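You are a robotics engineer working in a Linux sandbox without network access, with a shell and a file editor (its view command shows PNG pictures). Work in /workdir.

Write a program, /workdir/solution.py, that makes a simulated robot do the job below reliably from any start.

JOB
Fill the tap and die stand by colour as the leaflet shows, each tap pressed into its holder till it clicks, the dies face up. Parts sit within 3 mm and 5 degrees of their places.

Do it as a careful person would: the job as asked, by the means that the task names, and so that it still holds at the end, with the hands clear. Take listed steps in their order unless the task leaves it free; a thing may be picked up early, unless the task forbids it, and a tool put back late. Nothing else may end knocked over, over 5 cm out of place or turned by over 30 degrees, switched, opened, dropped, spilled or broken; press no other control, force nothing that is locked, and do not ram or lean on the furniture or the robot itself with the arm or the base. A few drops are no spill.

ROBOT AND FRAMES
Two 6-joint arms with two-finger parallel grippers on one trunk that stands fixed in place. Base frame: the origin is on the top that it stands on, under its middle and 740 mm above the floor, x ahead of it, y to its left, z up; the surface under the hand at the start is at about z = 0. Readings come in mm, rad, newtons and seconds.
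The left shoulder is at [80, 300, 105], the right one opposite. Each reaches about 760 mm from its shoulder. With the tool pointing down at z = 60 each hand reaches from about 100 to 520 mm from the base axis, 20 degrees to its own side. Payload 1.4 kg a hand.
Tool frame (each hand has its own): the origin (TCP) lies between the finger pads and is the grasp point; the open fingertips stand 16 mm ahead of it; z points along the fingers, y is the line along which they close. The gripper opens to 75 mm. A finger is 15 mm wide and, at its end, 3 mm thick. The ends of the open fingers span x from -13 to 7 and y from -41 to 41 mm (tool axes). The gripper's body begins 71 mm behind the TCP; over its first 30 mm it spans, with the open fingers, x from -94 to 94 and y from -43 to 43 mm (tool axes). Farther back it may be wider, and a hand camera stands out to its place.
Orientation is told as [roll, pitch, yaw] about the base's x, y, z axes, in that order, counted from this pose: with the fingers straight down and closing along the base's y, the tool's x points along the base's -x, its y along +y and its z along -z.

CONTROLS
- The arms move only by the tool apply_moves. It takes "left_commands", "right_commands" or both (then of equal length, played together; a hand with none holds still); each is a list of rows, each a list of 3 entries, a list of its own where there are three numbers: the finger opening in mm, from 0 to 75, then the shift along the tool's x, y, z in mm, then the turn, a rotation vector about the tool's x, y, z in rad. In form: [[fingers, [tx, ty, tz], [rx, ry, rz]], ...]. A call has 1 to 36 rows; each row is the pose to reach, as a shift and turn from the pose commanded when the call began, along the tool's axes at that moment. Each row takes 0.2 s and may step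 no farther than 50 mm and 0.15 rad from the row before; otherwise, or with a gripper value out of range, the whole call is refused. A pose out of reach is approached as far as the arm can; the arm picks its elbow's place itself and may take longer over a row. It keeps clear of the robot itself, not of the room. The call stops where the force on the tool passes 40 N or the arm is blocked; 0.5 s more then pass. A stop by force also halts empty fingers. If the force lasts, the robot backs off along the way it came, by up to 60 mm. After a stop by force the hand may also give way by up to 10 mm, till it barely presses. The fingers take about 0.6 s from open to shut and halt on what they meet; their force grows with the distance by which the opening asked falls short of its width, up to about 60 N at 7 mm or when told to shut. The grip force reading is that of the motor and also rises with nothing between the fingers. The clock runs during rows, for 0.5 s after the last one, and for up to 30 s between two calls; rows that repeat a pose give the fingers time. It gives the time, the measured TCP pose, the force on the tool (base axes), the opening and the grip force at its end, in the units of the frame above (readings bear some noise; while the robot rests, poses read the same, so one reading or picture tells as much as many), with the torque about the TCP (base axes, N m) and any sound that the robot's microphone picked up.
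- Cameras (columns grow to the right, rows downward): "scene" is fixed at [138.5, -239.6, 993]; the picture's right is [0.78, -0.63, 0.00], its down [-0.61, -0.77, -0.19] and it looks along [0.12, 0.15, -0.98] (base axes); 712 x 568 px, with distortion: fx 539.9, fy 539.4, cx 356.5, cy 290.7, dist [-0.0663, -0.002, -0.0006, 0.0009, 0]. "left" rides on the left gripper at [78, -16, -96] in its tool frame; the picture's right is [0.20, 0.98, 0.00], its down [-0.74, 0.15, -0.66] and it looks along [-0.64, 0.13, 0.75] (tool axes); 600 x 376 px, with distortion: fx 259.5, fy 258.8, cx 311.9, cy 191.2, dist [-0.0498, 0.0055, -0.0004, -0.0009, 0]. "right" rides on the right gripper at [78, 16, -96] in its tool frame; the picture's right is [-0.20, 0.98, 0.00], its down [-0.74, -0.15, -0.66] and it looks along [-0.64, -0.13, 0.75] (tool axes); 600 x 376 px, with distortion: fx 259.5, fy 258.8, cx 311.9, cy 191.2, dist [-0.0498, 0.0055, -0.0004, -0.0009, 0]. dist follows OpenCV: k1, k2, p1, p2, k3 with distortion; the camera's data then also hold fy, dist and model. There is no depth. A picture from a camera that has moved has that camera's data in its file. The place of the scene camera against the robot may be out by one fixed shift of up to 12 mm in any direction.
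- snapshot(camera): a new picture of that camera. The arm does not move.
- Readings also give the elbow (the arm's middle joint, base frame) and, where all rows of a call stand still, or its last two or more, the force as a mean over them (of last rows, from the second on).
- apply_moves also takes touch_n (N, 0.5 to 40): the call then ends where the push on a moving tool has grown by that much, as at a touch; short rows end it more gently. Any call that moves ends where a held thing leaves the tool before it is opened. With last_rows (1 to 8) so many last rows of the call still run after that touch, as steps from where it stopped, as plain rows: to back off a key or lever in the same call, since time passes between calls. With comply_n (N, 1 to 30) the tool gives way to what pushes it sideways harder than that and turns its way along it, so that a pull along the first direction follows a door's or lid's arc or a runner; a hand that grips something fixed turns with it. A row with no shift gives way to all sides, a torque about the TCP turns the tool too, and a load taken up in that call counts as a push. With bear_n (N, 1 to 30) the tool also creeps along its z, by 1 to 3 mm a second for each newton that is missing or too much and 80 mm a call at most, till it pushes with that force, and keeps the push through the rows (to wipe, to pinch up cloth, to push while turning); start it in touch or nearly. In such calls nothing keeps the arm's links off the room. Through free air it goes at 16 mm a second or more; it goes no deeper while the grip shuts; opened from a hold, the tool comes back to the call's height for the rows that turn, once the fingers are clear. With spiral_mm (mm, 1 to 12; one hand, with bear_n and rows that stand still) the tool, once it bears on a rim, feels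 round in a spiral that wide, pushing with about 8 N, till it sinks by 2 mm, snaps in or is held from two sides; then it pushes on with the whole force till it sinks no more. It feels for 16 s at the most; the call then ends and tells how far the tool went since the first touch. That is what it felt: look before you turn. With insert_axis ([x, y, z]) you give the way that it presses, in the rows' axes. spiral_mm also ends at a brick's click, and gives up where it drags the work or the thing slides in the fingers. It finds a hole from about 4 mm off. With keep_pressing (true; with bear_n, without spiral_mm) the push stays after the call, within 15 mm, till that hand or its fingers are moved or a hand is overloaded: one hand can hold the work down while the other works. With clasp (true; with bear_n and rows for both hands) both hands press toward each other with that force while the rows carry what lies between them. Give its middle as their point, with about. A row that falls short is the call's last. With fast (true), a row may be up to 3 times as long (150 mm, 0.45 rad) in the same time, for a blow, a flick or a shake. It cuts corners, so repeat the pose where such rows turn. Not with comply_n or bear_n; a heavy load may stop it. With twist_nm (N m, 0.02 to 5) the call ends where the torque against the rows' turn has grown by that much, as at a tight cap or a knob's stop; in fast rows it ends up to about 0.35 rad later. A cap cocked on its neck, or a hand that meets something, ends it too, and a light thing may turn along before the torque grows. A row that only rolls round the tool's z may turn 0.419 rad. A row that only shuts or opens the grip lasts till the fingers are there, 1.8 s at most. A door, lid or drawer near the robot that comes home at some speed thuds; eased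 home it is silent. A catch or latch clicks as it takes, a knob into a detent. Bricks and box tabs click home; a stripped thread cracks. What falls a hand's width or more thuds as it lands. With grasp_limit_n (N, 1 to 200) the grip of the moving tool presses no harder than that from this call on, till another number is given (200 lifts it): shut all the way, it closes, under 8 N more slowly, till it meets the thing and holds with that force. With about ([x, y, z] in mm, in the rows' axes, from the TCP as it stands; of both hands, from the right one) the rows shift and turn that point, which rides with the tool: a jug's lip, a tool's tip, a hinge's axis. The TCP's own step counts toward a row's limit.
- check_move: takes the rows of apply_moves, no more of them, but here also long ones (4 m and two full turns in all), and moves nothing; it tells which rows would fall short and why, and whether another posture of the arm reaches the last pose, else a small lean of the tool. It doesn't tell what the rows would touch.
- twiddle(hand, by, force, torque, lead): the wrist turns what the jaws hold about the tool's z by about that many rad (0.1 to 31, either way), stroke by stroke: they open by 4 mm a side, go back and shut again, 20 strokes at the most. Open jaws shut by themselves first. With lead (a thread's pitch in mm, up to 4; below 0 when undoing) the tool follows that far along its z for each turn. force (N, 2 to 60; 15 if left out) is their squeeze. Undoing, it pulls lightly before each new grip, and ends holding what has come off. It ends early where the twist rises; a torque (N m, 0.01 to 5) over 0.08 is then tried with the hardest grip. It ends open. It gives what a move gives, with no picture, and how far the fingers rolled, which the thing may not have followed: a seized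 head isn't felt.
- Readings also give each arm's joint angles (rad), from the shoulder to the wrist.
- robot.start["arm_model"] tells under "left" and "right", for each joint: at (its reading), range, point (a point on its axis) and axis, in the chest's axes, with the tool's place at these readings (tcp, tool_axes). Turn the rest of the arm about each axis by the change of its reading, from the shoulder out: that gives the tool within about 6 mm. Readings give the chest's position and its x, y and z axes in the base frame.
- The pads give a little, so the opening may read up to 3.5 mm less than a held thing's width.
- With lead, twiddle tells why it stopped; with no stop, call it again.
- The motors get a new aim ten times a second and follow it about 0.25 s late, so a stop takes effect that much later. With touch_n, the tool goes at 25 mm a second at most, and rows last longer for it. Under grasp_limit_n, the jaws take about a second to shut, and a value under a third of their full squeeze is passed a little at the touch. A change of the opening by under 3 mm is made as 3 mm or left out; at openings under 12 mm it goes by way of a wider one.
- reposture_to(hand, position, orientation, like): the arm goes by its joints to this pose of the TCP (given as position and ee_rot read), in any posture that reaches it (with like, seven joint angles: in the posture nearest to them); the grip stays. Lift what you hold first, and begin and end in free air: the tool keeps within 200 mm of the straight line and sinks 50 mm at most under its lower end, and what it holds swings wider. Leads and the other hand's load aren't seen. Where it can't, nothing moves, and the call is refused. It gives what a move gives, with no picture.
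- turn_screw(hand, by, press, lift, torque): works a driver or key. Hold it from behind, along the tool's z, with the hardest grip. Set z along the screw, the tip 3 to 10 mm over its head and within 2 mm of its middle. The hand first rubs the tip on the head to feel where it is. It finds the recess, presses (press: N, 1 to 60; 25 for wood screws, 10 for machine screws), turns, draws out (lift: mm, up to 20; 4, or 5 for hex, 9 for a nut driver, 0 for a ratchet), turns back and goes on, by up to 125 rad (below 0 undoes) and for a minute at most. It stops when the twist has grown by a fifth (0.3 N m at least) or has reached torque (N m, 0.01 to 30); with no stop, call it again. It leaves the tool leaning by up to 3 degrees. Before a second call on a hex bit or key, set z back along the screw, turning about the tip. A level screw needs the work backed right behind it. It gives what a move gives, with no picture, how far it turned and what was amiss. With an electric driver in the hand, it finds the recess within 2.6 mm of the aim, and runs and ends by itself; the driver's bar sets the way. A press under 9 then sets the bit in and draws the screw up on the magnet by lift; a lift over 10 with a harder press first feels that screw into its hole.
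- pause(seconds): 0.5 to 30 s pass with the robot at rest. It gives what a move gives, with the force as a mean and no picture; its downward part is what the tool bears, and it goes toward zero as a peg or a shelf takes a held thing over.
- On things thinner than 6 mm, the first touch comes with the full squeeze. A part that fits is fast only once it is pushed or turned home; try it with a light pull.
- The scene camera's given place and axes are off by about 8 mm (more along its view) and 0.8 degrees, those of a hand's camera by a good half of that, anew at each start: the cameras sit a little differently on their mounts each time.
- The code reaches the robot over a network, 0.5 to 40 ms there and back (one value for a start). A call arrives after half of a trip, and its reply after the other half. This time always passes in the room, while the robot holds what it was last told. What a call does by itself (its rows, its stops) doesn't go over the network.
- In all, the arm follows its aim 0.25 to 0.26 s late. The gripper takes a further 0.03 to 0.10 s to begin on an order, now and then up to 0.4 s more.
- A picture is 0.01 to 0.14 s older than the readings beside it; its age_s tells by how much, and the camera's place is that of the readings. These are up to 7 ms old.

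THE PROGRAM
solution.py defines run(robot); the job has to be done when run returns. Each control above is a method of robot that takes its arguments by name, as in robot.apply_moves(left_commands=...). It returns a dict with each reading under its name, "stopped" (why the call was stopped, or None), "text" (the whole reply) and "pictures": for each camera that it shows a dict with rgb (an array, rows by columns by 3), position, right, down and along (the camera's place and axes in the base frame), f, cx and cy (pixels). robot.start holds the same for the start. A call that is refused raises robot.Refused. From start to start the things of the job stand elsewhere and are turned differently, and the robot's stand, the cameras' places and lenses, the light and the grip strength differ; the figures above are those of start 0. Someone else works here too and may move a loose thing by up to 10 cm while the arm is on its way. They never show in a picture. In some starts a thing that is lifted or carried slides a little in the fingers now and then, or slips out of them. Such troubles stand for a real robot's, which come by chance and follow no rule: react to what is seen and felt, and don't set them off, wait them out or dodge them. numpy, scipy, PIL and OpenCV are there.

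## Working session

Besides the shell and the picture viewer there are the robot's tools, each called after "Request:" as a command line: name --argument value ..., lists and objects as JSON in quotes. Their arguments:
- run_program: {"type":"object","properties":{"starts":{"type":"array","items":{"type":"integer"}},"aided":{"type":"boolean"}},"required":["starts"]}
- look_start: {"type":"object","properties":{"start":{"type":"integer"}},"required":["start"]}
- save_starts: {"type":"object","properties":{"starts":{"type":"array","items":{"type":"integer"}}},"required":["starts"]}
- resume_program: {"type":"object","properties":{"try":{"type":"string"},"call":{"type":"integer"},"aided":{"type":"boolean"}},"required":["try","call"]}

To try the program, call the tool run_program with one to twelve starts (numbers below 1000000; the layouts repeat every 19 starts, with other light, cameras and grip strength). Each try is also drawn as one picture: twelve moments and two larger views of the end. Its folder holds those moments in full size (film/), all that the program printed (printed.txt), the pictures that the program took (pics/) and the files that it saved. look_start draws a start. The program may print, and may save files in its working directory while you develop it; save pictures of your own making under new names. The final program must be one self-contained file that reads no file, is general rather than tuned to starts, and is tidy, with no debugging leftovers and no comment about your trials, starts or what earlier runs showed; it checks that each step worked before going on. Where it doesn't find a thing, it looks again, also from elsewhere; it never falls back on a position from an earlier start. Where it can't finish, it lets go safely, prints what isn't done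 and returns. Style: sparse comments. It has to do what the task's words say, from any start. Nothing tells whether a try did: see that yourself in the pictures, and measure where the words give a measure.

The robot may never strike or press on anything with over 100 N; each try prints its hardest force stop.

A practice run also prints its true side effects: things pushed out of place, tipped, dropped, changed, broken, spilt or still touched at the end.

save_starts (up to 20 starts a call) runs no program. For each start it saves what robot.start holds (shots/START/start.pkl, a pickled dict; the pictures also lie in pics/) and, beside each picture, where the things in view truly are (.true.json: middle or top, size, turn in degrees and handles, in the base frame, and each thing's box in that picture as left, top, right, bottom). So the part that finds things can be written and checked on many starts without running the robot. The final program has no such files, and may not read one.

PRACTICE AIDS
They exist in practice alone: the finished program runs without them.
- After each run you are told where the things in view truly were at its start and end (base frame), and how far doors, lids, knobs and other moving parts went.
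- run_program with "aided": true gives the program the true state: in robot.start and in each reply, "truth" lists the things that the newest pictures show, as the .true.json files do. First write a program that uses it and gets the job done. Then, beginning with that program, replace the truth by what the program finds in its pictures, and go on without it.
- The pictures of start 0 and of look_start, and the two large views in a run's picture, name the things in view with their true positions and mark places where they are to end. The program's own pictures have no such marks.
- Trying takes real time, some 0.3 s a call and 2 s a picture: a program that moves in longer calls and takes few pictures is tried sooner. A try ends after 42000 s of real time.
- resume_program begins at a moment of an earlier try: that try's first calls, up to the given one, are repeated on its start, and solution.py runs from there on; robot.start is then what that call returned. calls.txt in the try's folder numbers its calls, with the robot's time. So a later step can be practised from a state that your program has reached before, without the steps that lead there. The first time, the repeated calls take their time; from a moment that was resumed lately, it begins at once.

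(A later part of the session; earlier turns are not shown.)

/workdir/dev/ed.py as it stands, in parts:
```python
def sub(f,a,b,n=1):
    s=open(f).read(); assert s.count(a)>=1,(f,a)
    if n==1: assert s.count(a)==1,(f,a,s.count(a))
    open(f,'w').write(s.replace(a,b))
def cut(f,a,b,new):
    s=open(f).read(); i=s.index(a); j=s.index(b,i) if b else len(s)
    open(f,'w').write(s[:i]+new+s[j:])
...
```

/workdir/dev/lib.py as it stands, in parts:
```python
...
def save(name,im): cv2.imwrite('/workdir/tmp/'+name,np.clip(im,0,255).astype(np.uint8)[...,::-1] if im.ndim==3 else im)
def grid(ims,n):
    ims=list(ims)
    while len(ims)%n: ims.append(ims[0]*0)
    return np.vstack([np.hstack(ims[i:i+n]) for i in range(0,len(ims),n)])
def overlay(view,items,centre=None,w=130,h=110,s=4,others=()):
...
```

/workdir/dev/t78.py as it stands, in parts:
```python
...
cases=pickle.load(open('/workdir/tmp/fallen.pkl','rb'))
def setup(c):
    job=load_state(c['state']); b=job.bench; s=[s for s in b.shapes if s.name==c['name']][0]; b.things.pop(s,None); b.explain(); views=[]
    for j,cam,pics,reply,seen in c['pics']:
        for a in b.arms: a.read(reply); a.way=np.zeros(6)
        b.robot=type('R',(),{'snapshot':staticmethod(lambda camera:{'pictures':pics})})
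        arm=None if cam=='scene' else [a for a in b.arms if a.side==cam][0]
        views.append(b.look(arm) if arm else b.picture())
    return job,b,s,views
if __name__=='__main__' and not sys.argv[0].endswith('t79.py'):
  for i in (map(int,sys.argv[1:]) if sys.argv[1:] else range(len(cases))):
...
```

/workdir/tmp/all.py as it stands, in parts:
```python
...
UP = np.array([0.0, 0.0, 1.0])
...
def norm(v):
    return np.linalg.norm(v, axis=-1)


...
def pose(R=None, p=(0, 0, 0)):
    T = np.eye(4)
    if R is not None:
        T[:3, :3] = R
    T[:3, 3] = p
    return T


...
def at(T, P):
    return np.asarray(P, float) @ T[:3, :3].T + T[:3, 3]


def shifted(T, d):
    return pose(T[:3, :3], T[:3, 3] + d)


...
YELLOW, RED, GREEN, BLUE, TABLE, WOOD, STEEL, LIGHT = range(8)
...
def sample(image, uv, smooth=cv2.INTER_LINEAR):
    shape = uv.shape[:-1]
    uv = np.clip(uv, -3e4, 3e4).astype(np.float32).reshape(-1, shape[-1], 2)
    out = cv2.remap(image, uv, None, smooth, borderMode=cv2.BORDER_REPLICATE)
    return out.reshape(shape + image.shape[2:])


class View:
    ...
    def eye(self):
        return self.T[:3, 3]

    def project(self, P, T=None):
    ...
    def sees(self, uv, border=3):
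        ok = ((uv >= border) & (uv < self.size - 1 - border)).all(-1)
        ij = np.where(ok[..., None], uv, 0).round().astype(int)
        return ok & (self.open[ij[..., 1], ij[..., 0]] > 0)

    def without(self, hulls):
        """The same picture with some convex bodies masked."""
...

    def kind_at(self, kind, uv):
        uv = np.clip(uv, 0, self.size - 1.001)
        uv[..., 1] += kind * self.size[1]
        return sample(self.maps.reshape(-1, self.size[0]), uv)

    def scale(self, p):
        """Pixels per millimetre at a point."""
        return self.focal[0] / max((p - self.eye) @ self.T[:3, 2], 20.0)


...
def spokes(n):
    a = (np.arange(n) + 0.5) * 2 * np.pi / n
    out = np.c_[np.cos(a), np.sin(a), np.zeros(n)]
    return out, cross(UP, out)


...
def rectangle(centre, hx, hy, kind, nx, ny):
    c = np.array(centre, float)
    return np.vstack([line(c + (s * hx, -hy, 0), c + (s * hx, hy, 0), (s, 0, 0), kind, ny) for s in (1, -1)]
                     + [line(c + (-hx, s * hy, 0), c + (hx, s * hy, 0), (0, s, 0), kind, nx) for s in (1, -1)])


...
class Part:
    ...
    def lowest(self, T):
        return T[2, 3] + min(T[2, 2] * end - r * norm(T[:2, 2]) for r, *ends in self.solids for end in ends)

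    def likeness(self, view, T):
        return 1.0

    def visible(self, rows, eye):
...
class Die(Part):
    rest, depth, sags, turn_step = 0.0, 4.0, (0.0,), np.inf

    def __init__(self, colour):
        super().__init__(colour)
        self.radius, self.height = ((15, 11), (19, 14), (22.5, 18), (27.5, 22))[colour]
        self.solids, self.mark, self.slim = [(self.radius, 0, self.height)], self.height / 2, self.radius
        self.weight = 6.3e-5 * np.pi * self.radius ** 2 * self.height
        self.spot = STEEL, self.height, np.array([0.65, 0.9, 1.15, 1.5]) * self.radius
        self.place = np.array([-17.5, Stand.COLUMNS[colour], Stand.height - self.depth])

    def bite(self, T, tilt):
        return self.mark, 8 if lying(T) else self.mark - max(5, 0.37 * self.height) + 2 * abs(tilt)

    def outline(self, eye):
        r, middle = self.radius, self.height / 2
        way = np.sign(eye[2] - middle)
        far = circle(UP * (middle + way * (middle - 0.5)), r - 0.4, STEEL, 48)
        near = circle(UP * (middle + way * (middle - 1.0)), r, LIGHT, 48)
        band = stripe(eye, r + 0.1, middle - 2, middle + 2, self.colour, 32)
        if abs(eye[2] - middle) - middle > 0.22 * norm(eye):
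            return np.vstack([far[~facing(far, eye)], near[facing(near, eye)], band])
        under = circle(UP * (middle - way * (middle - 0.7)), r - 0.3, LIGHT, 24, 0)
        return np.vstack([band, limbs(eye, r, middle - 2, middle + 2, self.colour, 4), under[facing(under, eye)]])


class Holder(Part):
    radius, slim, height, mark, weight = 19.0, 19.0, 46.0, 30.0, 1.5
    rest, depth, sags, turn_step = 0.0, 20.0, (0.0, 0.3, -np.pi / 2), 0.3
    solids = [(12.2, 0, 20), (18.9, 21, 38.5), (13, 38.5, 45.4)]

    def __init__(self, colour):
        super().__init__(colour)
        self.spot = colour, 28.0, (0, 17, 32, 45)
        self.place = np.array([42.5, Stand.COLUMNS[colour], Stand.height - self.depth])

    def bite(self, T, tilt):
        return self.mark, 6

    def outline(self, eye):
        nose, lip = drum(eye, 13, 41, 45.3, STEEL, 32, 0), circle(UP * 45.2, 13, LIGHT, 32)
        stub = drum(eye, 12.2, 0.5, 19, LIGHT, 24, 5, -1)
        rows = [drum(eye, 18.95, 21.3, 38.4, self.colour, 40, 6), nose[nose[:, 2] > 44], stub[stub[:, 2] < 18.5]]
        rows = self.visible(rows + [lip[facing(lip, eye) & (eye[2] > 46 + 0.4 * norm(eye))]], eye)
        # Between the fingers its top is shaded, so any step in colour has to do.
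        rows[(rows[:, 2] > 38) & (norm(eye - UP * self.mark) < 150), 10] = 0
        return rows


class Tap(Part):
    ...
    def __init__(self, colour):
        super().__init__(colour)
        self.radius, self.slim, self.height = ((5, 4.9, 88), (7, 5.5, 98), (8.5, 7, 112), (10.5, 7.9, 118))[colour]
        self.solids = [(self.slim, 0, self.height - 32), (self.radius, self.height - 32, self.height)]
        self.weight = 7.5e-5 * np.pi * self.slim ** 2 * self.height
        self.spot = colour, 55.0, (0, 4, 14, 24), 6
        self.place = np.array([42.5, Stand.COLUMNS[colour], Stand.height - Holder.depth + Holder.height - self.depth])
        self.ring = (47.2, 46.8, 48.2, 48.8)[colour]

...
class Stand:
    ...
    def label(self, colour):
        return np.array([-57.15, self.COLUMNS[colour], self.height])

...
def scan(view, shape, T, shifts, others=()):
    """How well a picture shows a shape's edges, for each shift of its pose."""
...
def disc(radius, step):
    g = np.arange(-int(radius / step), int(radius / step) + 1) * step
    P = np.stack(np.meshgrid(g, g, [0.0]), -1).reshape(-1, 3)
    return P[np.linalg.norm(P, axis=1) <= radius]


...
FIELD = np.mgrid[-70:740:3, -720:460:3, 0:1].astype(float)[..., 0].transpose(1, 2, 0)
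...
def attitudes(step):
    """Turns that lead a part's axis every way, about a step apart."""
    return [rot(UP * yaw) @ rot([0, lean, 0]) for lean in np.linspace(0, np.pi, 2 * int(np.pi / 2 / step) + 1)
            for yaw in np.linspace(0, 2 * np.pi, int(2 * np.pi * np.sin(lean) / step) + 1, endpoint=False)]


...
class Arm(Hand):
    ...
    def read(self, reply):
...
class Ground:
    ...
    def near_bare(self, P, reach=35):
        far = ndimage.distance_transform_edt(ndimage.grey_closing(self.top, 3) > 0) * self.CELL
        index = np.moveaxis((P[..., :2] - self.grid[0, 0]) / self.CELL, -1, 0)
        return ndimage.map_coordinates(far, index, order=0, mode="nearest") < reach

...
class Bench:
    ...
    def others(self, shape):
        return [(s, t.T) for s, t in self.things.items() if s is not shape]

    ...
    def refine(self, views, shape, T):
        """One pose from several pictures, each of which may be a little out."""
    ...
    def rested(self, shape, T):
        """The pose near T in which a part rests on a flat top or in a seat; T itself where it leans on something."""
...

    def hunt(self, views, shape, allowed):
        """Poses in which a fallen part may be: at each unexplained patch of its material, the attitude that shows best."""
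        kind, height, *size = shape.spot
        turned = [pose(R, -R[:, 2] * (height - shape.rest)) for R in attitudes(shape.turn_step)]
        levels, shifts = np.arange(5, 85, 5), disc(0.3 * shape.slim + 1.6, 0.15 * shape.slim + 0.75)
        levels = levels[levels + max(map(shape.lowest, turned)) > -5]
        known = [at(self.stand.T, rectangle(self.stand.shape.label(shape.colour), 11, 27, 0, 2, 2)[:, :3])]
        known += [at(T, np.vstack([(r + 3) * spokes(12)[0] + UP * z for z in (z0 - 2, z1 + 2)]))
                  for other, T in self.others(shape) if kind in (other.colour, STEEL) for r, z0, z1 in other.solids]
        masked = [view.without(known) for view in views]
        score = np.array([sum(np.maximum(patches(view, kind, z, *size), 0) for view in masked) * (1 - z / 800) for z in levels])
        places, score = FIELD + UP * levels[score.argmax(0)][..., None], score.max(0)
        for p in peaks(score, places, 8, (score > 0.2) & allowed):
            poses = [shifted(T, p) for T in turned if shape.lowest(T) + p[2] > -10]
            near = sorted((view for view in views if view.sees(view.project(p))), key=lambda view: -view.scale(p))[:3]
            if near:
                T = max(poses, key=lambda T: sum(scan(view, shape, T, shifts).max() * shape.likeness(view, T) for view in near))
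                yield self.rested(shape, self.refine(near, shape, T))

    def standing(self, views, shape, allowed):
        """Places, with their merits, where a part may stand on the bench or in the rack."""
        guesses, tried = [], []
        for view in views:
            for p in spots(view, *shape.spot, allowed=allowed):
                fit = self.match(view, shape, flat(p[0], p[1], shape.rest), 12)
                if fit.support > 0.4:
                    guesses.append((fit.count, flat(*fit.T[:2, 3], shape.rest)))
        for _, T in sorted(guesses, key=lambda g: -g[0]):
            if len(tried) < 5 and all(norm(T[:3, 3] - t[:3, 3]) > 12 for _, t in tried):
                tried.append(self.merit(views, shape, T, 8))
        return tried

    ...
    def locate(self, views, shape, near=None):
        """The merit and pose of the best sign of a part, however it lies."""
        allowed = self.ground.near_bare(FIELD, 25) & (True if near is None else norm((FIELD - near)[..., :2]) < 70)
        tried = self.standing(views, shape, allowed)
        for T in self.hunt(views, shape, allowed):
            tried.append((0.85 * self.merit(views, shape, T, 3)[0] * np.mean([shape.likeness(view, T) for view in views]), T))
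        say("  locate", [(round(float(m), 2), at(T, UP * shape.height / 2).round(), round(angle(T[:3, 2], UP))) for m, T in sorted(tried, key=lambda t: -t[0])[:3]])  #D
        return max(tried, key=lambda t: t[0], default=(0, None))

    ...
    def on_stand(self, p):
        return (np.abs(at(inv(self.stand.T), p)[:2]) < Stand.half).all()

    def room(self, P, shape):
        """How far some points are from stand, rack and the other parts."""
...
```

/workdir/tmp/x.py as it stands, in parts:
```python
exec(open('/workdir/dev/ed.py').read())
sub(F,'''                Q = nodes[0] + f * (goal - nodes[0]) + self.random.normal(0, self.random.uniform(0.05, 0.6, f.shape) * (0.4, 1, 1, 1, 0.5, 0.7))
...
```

```bash
cd /workdir && export OMP_NUM_THREADS=1 OPENBLAS_NUM_THREADS=1 && cat dev/lib.py dev/ed.py dev/mk.sh && cat src/a_geom.py | sed -n 1,110p && (timeout 550 python3 dev/t78.py 0 1 2 3 4 5 6 7 8 9 10 > tmp/o1.txt & timeout 550 python3 dev/t78.py 11 12 13 14 15 16 17 18 19 20 > tmp/o2.txt; wait; cat tmp/o1.txt tmp/o2.txt)
```

```text
import glob,pickle,json,os,sys,time
_src=''.join(open(f).read() for f in sorted(glob.glob('/workdir/src/[a-z]_*.py')))
open('/workdir/tmp/all.py','w').write(_src)
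exec(compile(_src,'/workdir/tmp/all.py','exec'))
exec(open('/workdir/dev/rec.py').read())
np.set_printoptions(precision=2,suppress=True,linewidth=170)
def save(name,im): cv2.imwrite('/workdir/tmp/'+name,np.clip(im,0,255).astype(np.uint8)[...,::-1] if im.ndim==3 else im)
def grid(ims,n):
    ims=list(ims)
    while len(ims)%n: ims.append(ims[0]*0)
    return np.vstack([np.hstack(ims[i:i+n]) for i in range(0,len(ims),n)])
def overlay(view,items,centre=None,w=130,h=110,s=4,others=()):
    if centre is None: x=y=0; w,h=view.size
    else:
        c=view.project(centre); x=int(np.clip(c[0]-w//2,0,view.size[0]-w)); y=int(np.clip(c[1]-h//2,0,view.size[1]-h))
    im=cv2.resize(view.rgb[y:y+h,x:x+w]*(0.6+0.4*view.open[y:y+h,x:x+w,None]).astype(np.float32),None,fx=s,fy=s,interpolation=cv2.INTER_CUBIC).clip(0,255).astype(np.uint8)
    for shape,T in items:
        rows=exposed(view,shape,T,others)[0]
        if not len(rows): continue
        for p in view.project(at(T,rows[:,:3])):
            cv2.circle(im,tuple((((p-[x,y]+.5)*s-.5)*16).astype(int).tolist()),20 if s>1 else 12,(255,0,255),-1,cv2.LINE_AA,4)
    return im[::-1,::-1] if view.size[1]<400 else im
class Replay:
    class Refused(Exception): pass
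    def __init__(s,run):
        s.log=pickle.load(open(glob.glob(f'/workdir/runs/{run}/log.pkl')[0],'rb')); s.start=s.log[0][2]; s.i=0
    def __getattr__(s,name):
        def call(**kw):
            s.i+=1; assert s.log[s.i][0]==name,(s.i,name,s.log[s.i][0]); return s.log[s.i][2]
        return call
TRUTH=pickle.load(open('/workdir/tmp/truth.pkl','rb'))
def tname(shape):
    c,k=shape.name.split(); return c+{'die':' banded die','holder':' tap holder','tap':' ringed tap'}[k]
def topmap(b):
    im=np.repeat(np.clip(255-b.ground.top*1.5,0,255)[...,None],3,2).astype(np.uint8).copy()
    im=cv2.resize(im,None,fx=2,fy=2,interpolation=cv2.INTER_NEAREST)
    for s,t in b.things.items():
        p=((t.T[:2,3]-b.ground.grid[0,0])/2.5).astype(int); cv2.circle(im,(int(p[1]),int(p[0])),int(s.radius/2.5),[(220,200,0),(255,0,0),(0,170,0),(0,0,255)][s.colour],1)
    return im[::-1,::-1]
def sub(f,a,b,n=1):
    s=open(f).read(); assert s.count(a)>=1,(f,a)
    if n==1: assert s.count(a)==1,(f,a,s.count(a))
    open(f,'w').write(s.replace(a,b))
def cut(f,a,b,new):
    s=open(f).read(); i=s.index(a); j=s.index(b,i) if b else len(s)
    open(f,'w').write(s[:i]+new+s[j:])
A,B,C,D,E,F,G=['/workdir/src/'+n+'.py' for n in 'a_geom b_vision c_arm d_space e_bench f_plan g_job'.split()]
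#!/bin/sh
cd /workdir; cat src/[a-z]_*.py "$@" > solution.py; python3 -c "import ast;ast.parse(open('solution.py').read())"; wc -l solution.py
"""Fills the tap and die stand by colour: the dies, then the holders, then each tap pressed in till it clicks.

Parts and stand are found by fitting their outlines to the pictures; the same fits calibrate cameras and arms.
Lengths are in mm, and poses are 4 x 4 matrices in the base frame.
"""
import contextlib
import copy
import functools
import itertools

import cv2
import numpy as np
from scipy import ndimage
from scipy.sparse.csgraph import dijkstra
from scipy.spatial.transform import Rotation

UP = np.array([0.0, 0.0, 1.0])
DOWN = np.diag([-1.0, 1.0, -1.0])
COLOURS = ("yellow", "red", "green", "blue")


class Snag(Exception):
    """A step did not go as planned."""


# ---------------------------------------------------------------- geometry

def unit(v):
    return v / np.maximum(np.linalg.norm(v, axis=-1, keepdims=True), 1e-9)


def cross(a, b):
    a, b = np.asarray(a), np.asarray(b)
    return a[..., [1, 2, 0]] * b[..., [2, 0, 1]] - a[..., [2, 0, 1]] * b[..., [1, 2, 0]]


def norm(v):
    return np.linalg.norm(v, axis=-1)


def rot(v):
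    return cv2.Rodrigues(np.asarray(v, float))[0]


def rotvec(R):
    return Rotation.from_matrix(R).as_rotvec()


def pose(R=None, p=(0, 0, 0)):
    T = np.eye(4)
    if R is not None:
        T[:3, :3] = R
    T[:3, 3] = p
    return T


def inv(T):
    return pose(T[:3, :3].T, -T[:3, :3].T @ T[:3, 3])


def at(T, P):
    return np.asarray(P, float) @ T[:3, :3].T + T[:3, 3]


def shifted(T, d):
    return pose(T[:3, :3], T[:3, 3] + d)


def nudged(T, x):
    return T @ pose(rot(x[:3]), x[3:6])


def flat(x, y, z=0.0, yaw=0.0):
    return pose(rot(UP * yaw), (x, y, z))


def tool_rot(yaw, tilt):
    """Fingers closing level, leaning by tilt towards the heading yaw."""
    return rot(UP * yaw) @ rot([0, -tilt, 0]) @ DOWN


def turn_onto(a, b):
    c = cross(a, b)
    return rot(unit(c) * np.arctan2(np.linalg.norm(c), a @ b))


def angle(a, b):
    return np.degrees(np.arctan2(np.linalg.norm(cross(a, b)), a @ b))


def between(A, B, f):
    return pose(rot(rotvec(B[:3, :3] @ A[:3, :3].T) * f) @ A[:3, :3], A[:3, 3] * (1 - f) + B[:3, 3] * f)


def frame(y, z):
    x = unit(cross(y, z))
    return np.c_[x, cross(z, x), z]


def upright(T):
    return T[2, 2] > 0.7


def lying(T):
    return abs(T[2, 2]) <= 0.7


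def endwise(held):
    """Whether the fingers close along a part's axis, given its pose in the tool's frame."""
    return abs(held[1, 2]) > 0.7
0 404 red die [312. 147.   7.] 0 | 0.51 1.09 1.71 1.66 | 3s
1 404 green die [376.  20.  15.] 18 | X-0.03 (-0.01 t0 z-6) X-0.01 X-0.01 X-0.09 X-0.08 | 7s
2 404 red holder [ 484. -417.   19.] 90 | (0.05 t132 z11) (0.05 t132 z11) 0.12 (0.12 t148 z6) (0.12 t148 z6) X-0.05 | 12s
3 404 blue holder [ 417. -323.   19.] 71 | 0.37 0.66 1.17 1.21 1.26 0.56 | 7s
4 404 yellow tap [413.  15.  44.] 0 | X0.08 X0.03 X0.12 X0.41 X0.47 X0.03 | 44s
5 404 green tap [ 449. -154.   27.] 68 | X0.05 0.41 X0.02 0.41 (0.56 t57 z10) 0.50 | 31s
6 405 red die [ 327. -106.    7.] 0 | 0.45 1.01 1.67 1.84 | 3s
7 405 yellow die [ 505. -109.   15.] 90 | X-0.04 X0.11 X0.78 X0.86 X-0.09 X-0.08 | 5s
8 405 red holder [ 398. -361.   40.] 41 | 0.50 0.98 1.55 1.58 | 6s
9 405 blue holder [ 400. -591.   19.] 90 | 0.33 0.57 0.89 0.89 | 3s
10 405 yellow tap [ 358. -340.   31.] 90 | (0.24 t87 z-17) (0.19 t87 z-17) 0.34 X0.06 (0.19 t107 z-6) 0.60 | 28s
11 405 green tap [ 382. -321.   34.] 88 | X0.00 X0.00 X0.00 (0.04 t94 z-21) 0.30 0.30 | 6s
12 406 yellow die [345.   8.   6.] 0 | 0.27 0.68 1.24 1.17 | 3s
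13 406 red die [303.  13.   7.] 180 | 0.23 0.62 0.95 1.07 | 4s
14 406 yellow holder [359. -62.  19.] 90 | (0.00 t72 z0) X-0.01 X-0.01 X-0.04 X0.01 X-0.05 | 15s
15 406 red holder [ 298. -111.   40.] 41 | (-0.05 t164 z-14) 0.76 0.87 1.03 1.31 | 14s
16 407 green die [ 451. -266.    9.] 180 | 0.22 0.78 1.44 1.80 | 4s
17 407 blue die [281. 299.  27.] 149 | X-0.04 X-0.09 X-0.09 X-0.05 X-0.11 X-0.07 | 7s
18 407 yellow holder [ 358. -154.   45.] 90 | X-0.04 X0.03 X0.03 (0.05 t87 z-21) X0.00 X0.04 | 13s
19 407 red holder [ 507. -196.   23.] 180 | X-0.04 X-0.05 X-0.05 X-0.20 X0.29 X0.28 | 9s
20 407 blue tap [ 327. -235.   34.] 91 | 0.38 0.77 1.16 1.24 X0.22 0.72 | 28s
```

```bash
cd /workdir && export OMP_NUM_THREADS=1 OPENBLAS_NUM_THREADS=1 && cat > dev/t80.py <<'E'
sys_argv=__import__('sys').argv
src=open('/workdir/dev/t78.py').read().split("if __name__")[0]; exec(src)
rows=[]
for i in map(int,sys.argv[1:]):
    c=cases[i]; job,b,s,views=setup(c); ims=[]
    vs=sorted([v for v,p in zip(views,c['pics']) if p[1]!='scene' and v.sees(v.project(c['centre']))],key=lambda v:-v.scale(c['centre']))[:4]
    for v in vs:
        im=overlay(v,[],c['centre'],w=130,h=100,s=3).copy(); cv2.putText(im,'%d %.2f'%(i,v.scale(c['centre'])),(5,20),0,0.7,(255,255,255),2); ims.append(im)
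    while len(ims)<4: ims.append(np.zeros((300,390,3),np.uint8))
    rows.append(np.hstack(ims))
save('a.png',np.vstack(rows))
E
python3 dev/t80.py 1 7 17 14 18
```

```text
(no output)
```

View /workdir/tmp/a.png

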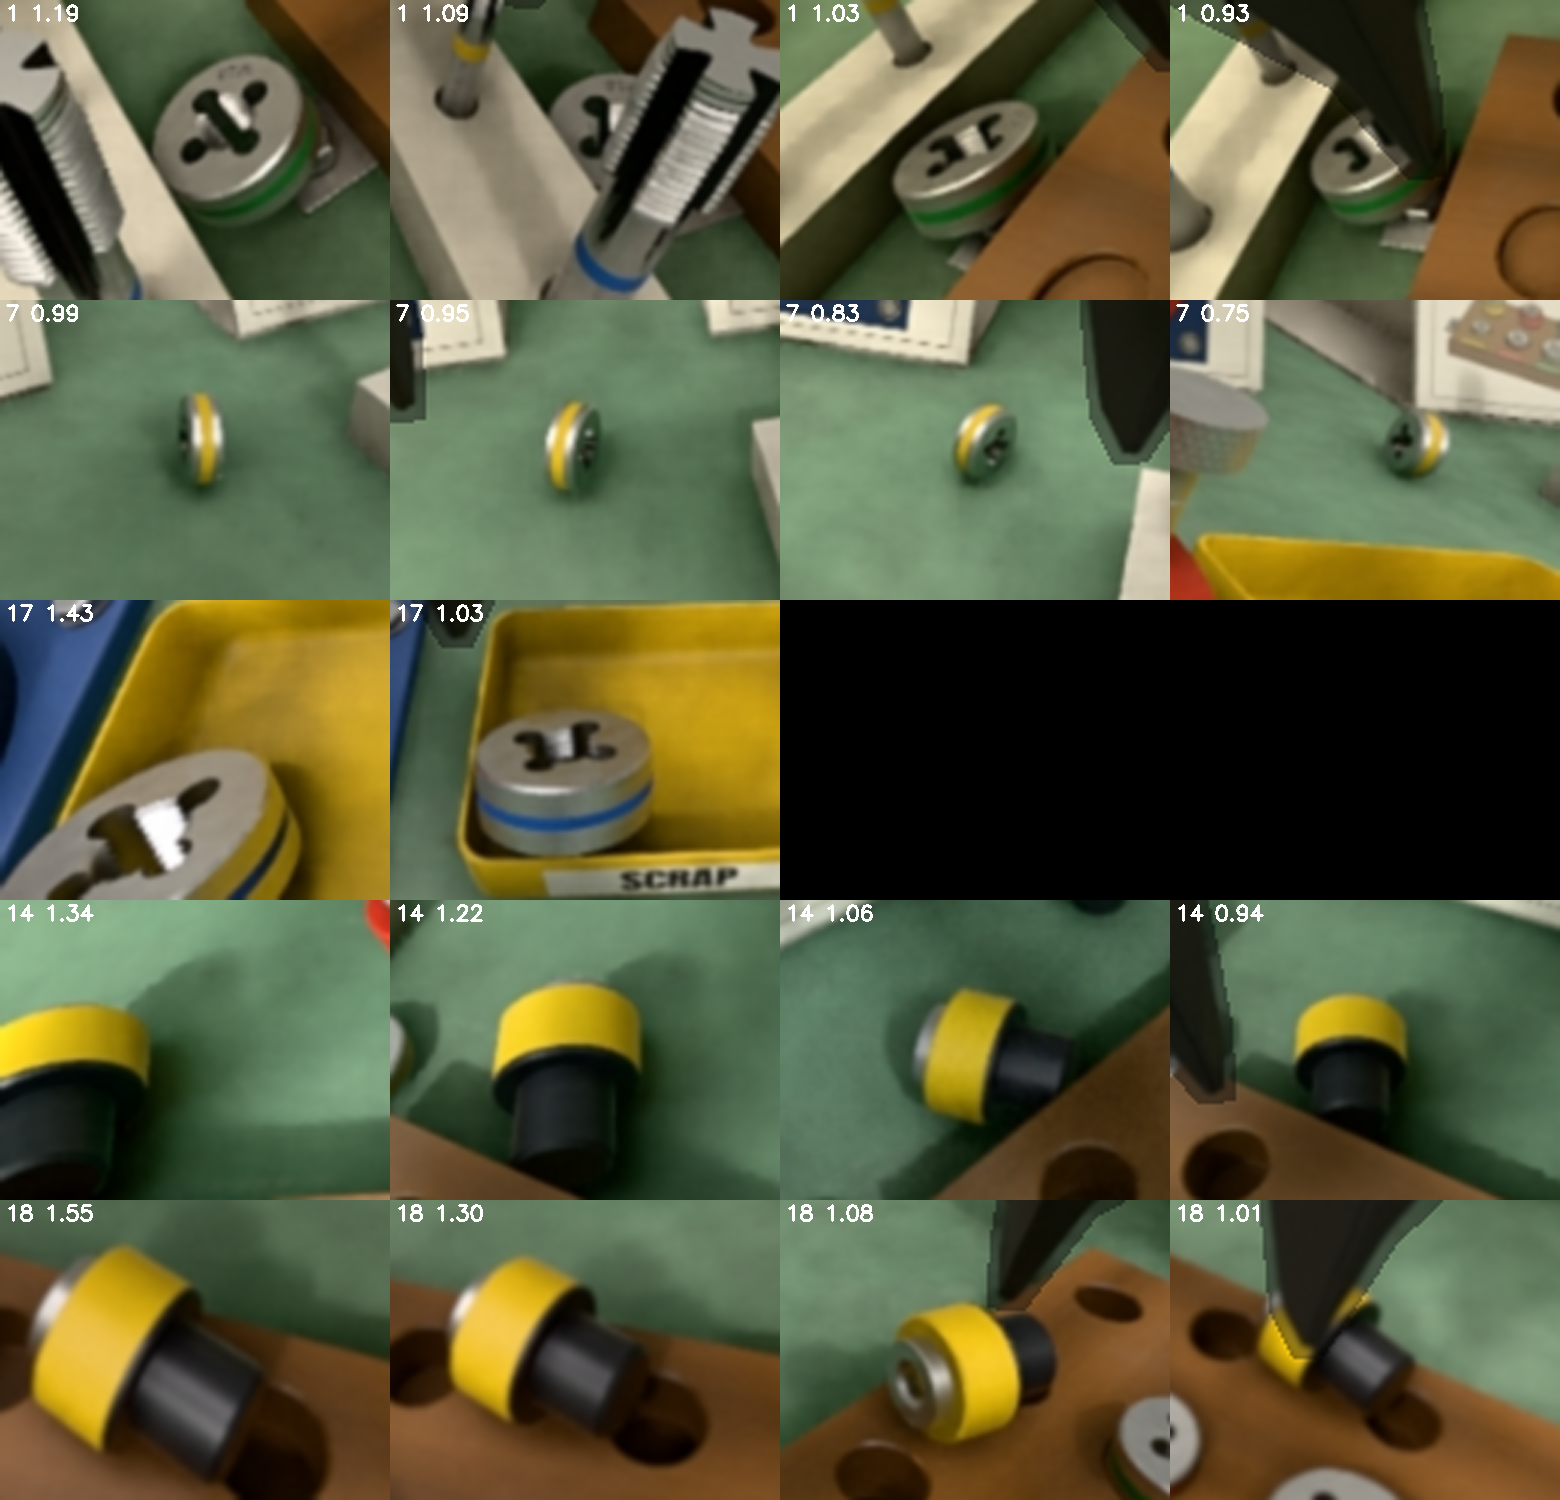

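```bash
cd /workdir && export OMP_NUM_THREADS=1 OPENBLAS_NUM_THREADS=1 && cp -r src tmp/src_v7 && cat > dev/t81.py <<'E'
src=open('/workdir/dev/t78.py').read().split("if __name__")[0]; exec(src)
rows=[]
for i in map(int,sys.argv[1:]):
    c=cases[i]; job,b,s,views=setup(c); ims=[]
    vs=[v for v,p in zip(views,c['pics']) if p[1]!='scene' and v.sees(v.project(c['centre']))][:1]
    for v in vs:
        m=v.maps[s.colour]; val=v.rgb.max(2)
        mask=(m>0.6)&((val>100)|(s.colour!=0))
        im2=np.dstack([m*255,m*255,m*255]); im2[mask]=(255,0,0)
        ims+= [v.rgb[::-1,::-1],im2[::-1,::-1]]
    rows.append(np.hstack(ims))
save('a.png',cv2.resize(grid(rows,2),None,fx=0.75,fy=0.75,interpolation=cv2.INTER_AREA))
E
python3 dev/t81.py 1 7 14 18 10 4 2 11
```

```text
(no output)
```

View /workdir/tmp/a.png

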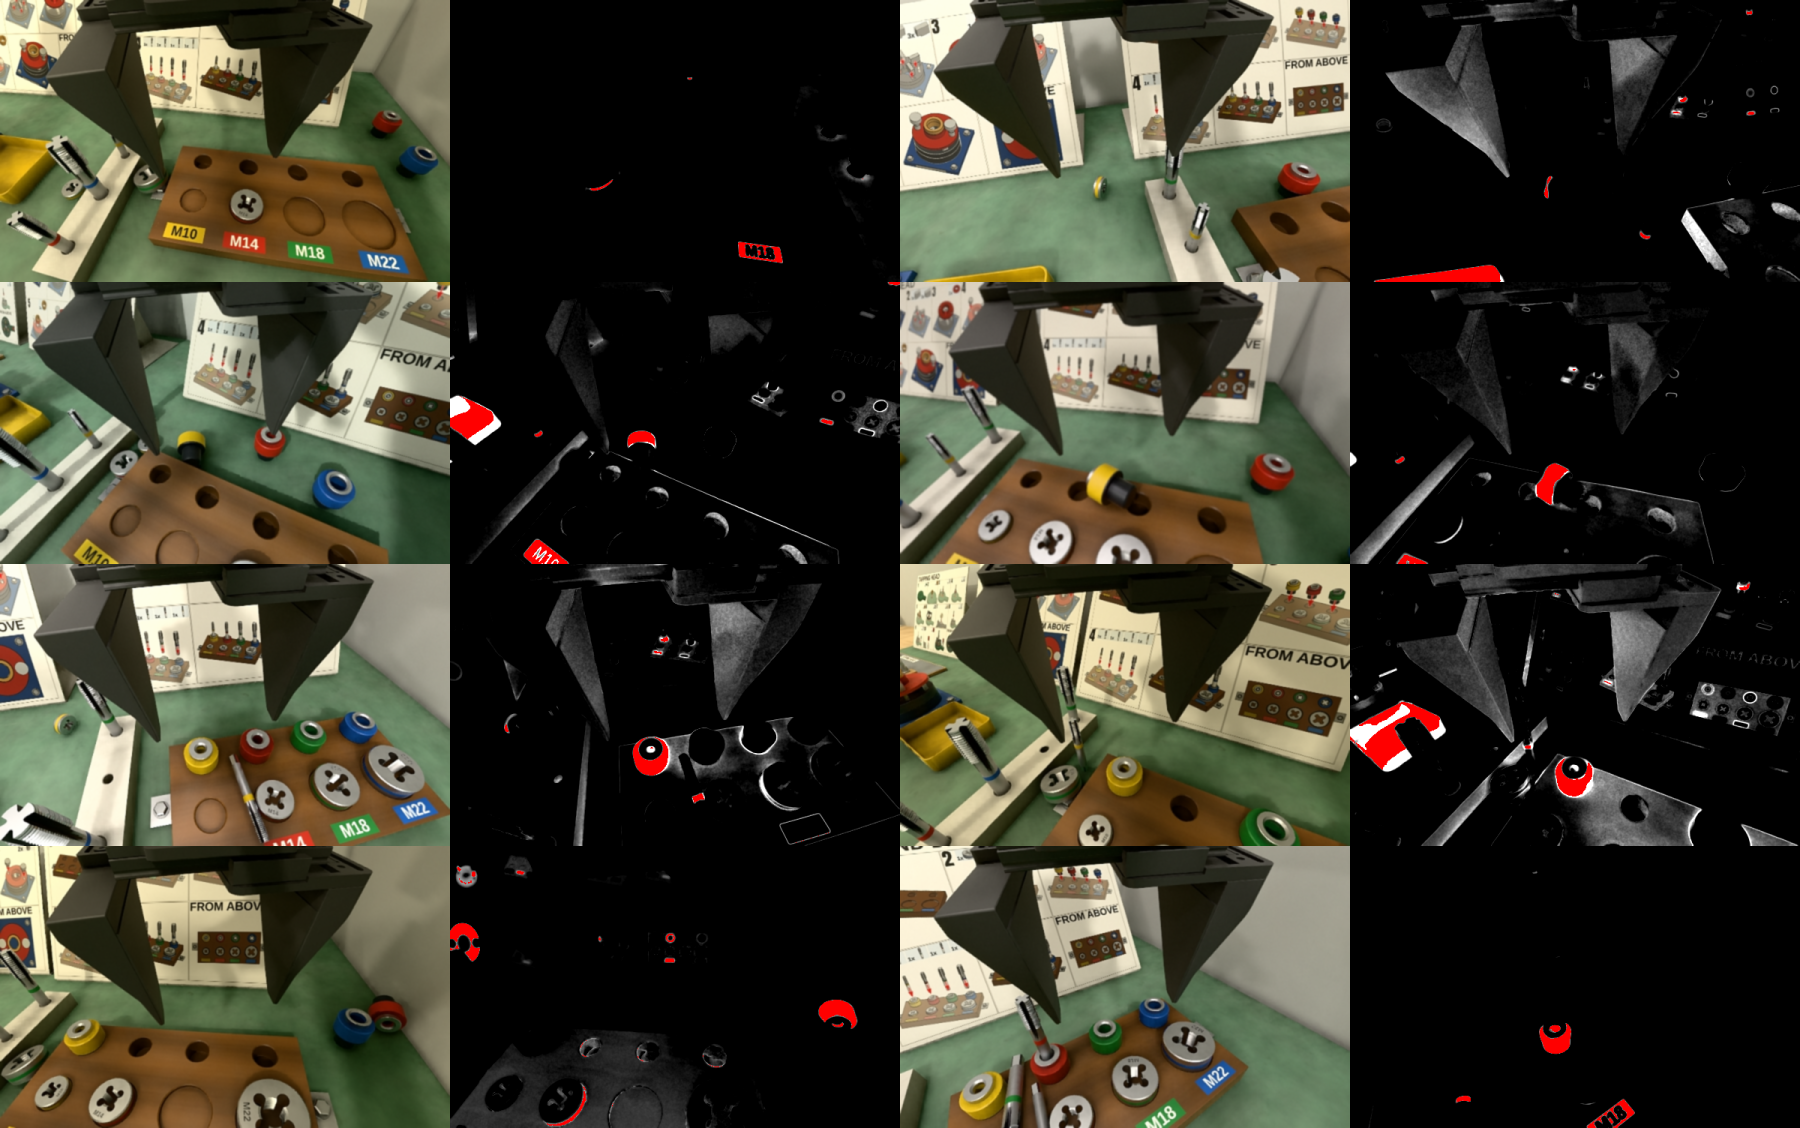

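```bash
cd /workdir && export OMP_NUM_THREADS=1 OPENBLAS_NUM_THREADS=1 && cat > tmp/p1.py <<'E'
exec(open('/workdir/dev/ed.py').read())
sub(B,'''    def kind_at(self, kind, uv):''','''    def blobs(self, colour):
        """The ray to each patch of paint, scaled to a depth of 1, and the patch's area at that depth."""
        paint = (self.maps[colour] > 0.55) & (self.rgb.max(2) > 90 * (colour == YELLOW)) & (self.open > 0)
        paint = cv2.morphologyEx(paint.astype(np.uint8), cv2.MORPH_CLOSE, np.ones((3, 3), np.uint8))
        stats, centres = cv2.connectedComponentsWithStats(paint)[2:]
        xy = cv2.undistortPoints((centres[:, None] - self.centre) / self.focal, np.eye(3), self.dist)[1:, 0]
        return zip(np.c_[xy, np.ones(len(xy))] @ self.T[:3, :3].T, stats[1:, cv2.CC_STAT_AREA] / self.focal.prod())

    def kind_at(self, kind, uv):''')
sub(B,"rest, depth, sags, turn_step = 0.0, 4.0, (0.0,), np.inf","rest, depth, sags, turn_step = 0.0, 4.0, (0.0, -np.pi / 2), 0.25")
sub(B,"        self.weight = 6.3e-5 * np.pi * self.radius ** 2 * self.height\n","        self.weight, self.paint = 6.3e-5 * np.pi * self.radius ** 2 * self.height, 8 * self.radius\n")
sub(B,"radius, slim, height, mark, weight = 19.0, 19.0, 46.0, 30.0, 1.5","radius, slim, height, mark, weight, paint = 19.0, 19.0, 46.0, 30.0, 1.5, 700")
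sub(B,"        self.weight = 7.5e-5 * np.pi * self.slim ** 2 * self.height\n","        self.weight, self.paint = 7.5e-5 * np.pi * self.slim ** 2 * self.height, 11 * self.slim\n")
cut(E,"    def hunt(self","    def standing(self",'''    def plausible(self, shape, T):
        """Whether a part at T has something to rest on."""
        low, mark = shape.lowest(T), at(T, UP * shape.mark)
        if self.on_stand(mark):
            return mark[2] > Stand.height and low < 55
        return low < 12 or low < 40 and self.room(mark[None], shape)[0] < shape.height - shape.mark + shape.radius

    def hunt(self, views, shape, allowed):
        """Poses in which a fallen part may be: at each unexplained patch of its colour, the attitude that shows best."""
        known = [at(self.stand.T, rectangle(self.stand.shape.label(shape.colour), 11, 27, 0, 2, 2)[:, :3])]
        known += [at(T, np.vstack([(r + 3) * spokes(12)[0] + UP * z for z in (z0 - 2, z1 + 2)]))
                  for other, T in self.others(shape) if other.colour == shape.colour for r, z0, z1 in other.solids]
        shifts, guesses = disc(0.3 * shape.slim + 1.6, 0.15 * shape.slim + 0.75), []
        for view in views:
            for ray, area in view.without(known).blobs(shape.colour):
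                depth = (25 - view.eye[2]) / min(ray[2], -0.01)
                p = view.eye + depth * ray
                if view.focal[0] < 0.42 * depth or not 0.15 < area * depth ** 2 / shape.paint < 2.5 or not allowed(p):
                    continue
                poses = [shape.painted_at(p, R, view.eye) for R in attitudes(shape.turn_step)]
                poses.sort(key=lambda T: -scan(view, shape, T, shifts).max() * shape.likeness(view, T))
                poses = [shifted(T, ray * (z - shape.lowest(T)) / ray[2]) for T in poses[:8] for z in (0, 8, 17, 26, 36, 46)]
                scored = [(sum(scan(v, shape, T, shifts).max() * shape.likeness(v, T) for v in views) * (1 - T[2, 3] / 400), T)
                          for T in poses if self.plausible(shape, T)]
                guesses += sorted(scored, key=lambda g: -g[0])[:1]
        for _, T in sorted(guesses, key=lambda g: -g[0])[:6]:
            near = [view for view in views if view.scale(T[:3, 3]) > 0.42]
            T = self.rested(shape, self.refine(near, shape, T))
            if self.plausible(shape, T):
                yield T

''')
sub(E,'''        allowed = self.ground.near_bare(FIELD, 25) & (True if near is None else norm((FIELD - near)[..., :2]) < 70)
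        tried = self.standing(views, shape, allowed)
''','''
        def allowed(P):
            return self.ground.near_bare(P, 35) & (near is None or norm((P - near)[..., :2]) < 70)

        tried = self.standing(views, shape, allowed(FIELD))
''')
sub(B,'''    def likeness(self, view, T):
        return 1.0
''','''    def painted_at(self, p, R, eye):
        """The pose, turned by R, at which the eye sees the middle of the paint at p."""
        rows = self.outline((eye - p) @ R + UP * self.mark)
        paint = rows[rows[:, 9] == self.colour, :3]
        return pose(R, p - R @ (paint.mean(0) if len(paint) else UP * self.mark))

    def likeness(self, view, T):
        return 1.0
''')
sub(D,"        index = np.moveaxis((P[..., :2] - self.grid[0, 0]) / self.CELL, -1, 0)\n        return ndimage.map_coordinates(far, index, order=0, mode=\"nearest\") < reach",
"        return sample(far.astype(np.float32), np.atleast_2d((P[..., :2] - self.grid[0, 0]) / self.CELL)[..., ::-1]) < reach")
E
python3 tmp/p1.py && cat > dev/both.sh <<'E'
#!/bin/sh
# both.sh script n : runs ids 0..n-1 on two cores
export OMP_NUM_THREADS=1 OPENBLAS_NUM_THREADS=1
python3 $1 $(seq 0 2 $2) > /workdir/tmp/o1.txt 2>&1 & sleep 2; python3 $1 $(seq 1 2 $2) > /workdir/tmp/o2.txt 2>&1; wait; cat /workdir/tmp/o1.txt /workdir/tmp/o2.txt | sort -n
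E
sh dev/both.sh dev/t78.py 20
```

```text
                                                                      ^^^^^^^^^^^
                                                                      ^^^^^^^^^^^
                                                               ~~~~~~~~^^^^^^^^^^^^^^^^^^^^^^^
                                                               ~~~~~~~~^^^^^^^^^^^^^^^^^^^^^^^
             ~~~~~~~~~^^^^^^^^^^^^^^^^^^^^^^^
             ~~~~~~~~~^^^^^^^^^^^^^^^^^^^^^^^
    e=k+1+(k+1<len(views) and c['pics'][k+1][1]=='scene'); m,T=b.locate(views[max(e-3,0):e],s)
    e=k+1+(k+1<len(views) and c['pics'][k+1][1]=='scene'); m,T=b.locate(views[max(e-3,0):e],s)
    for T in self.hunt(views, shape, allowed):
    for T in self.hunt(views, shape, allowed):
    if view.focal[0] < 0.42 * depth or not 0.15 < area * depth ** 2 / shape.paint < 2.5 or not allowed(p):
    if view.focal[0] < 0.42 * depth or not 0.15 < area * depth ** 2 / shape.paint < 2.5 or not allowed(p):
  File "/workdir/dev/t78.py", line 15, in <module>
  File "/workdir/dev/t78.py", line 15, in <module>
  File "/workdir/tmp/all.py", line 1291, in hunt
  File "/workdir/tmp/all.py", line 1291, in hunt
  File "/workdir/tmp/all.py", line 1330, in locate
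  File "/workdir/tmp/all.py", line 1330, in locate
AttributeError: 'Die' object has no attribute 'paint'
AttributeError: 'Die' object has no attribute 'paint'
Traceback (most recent call last):
Traceback (most recent call last):
```

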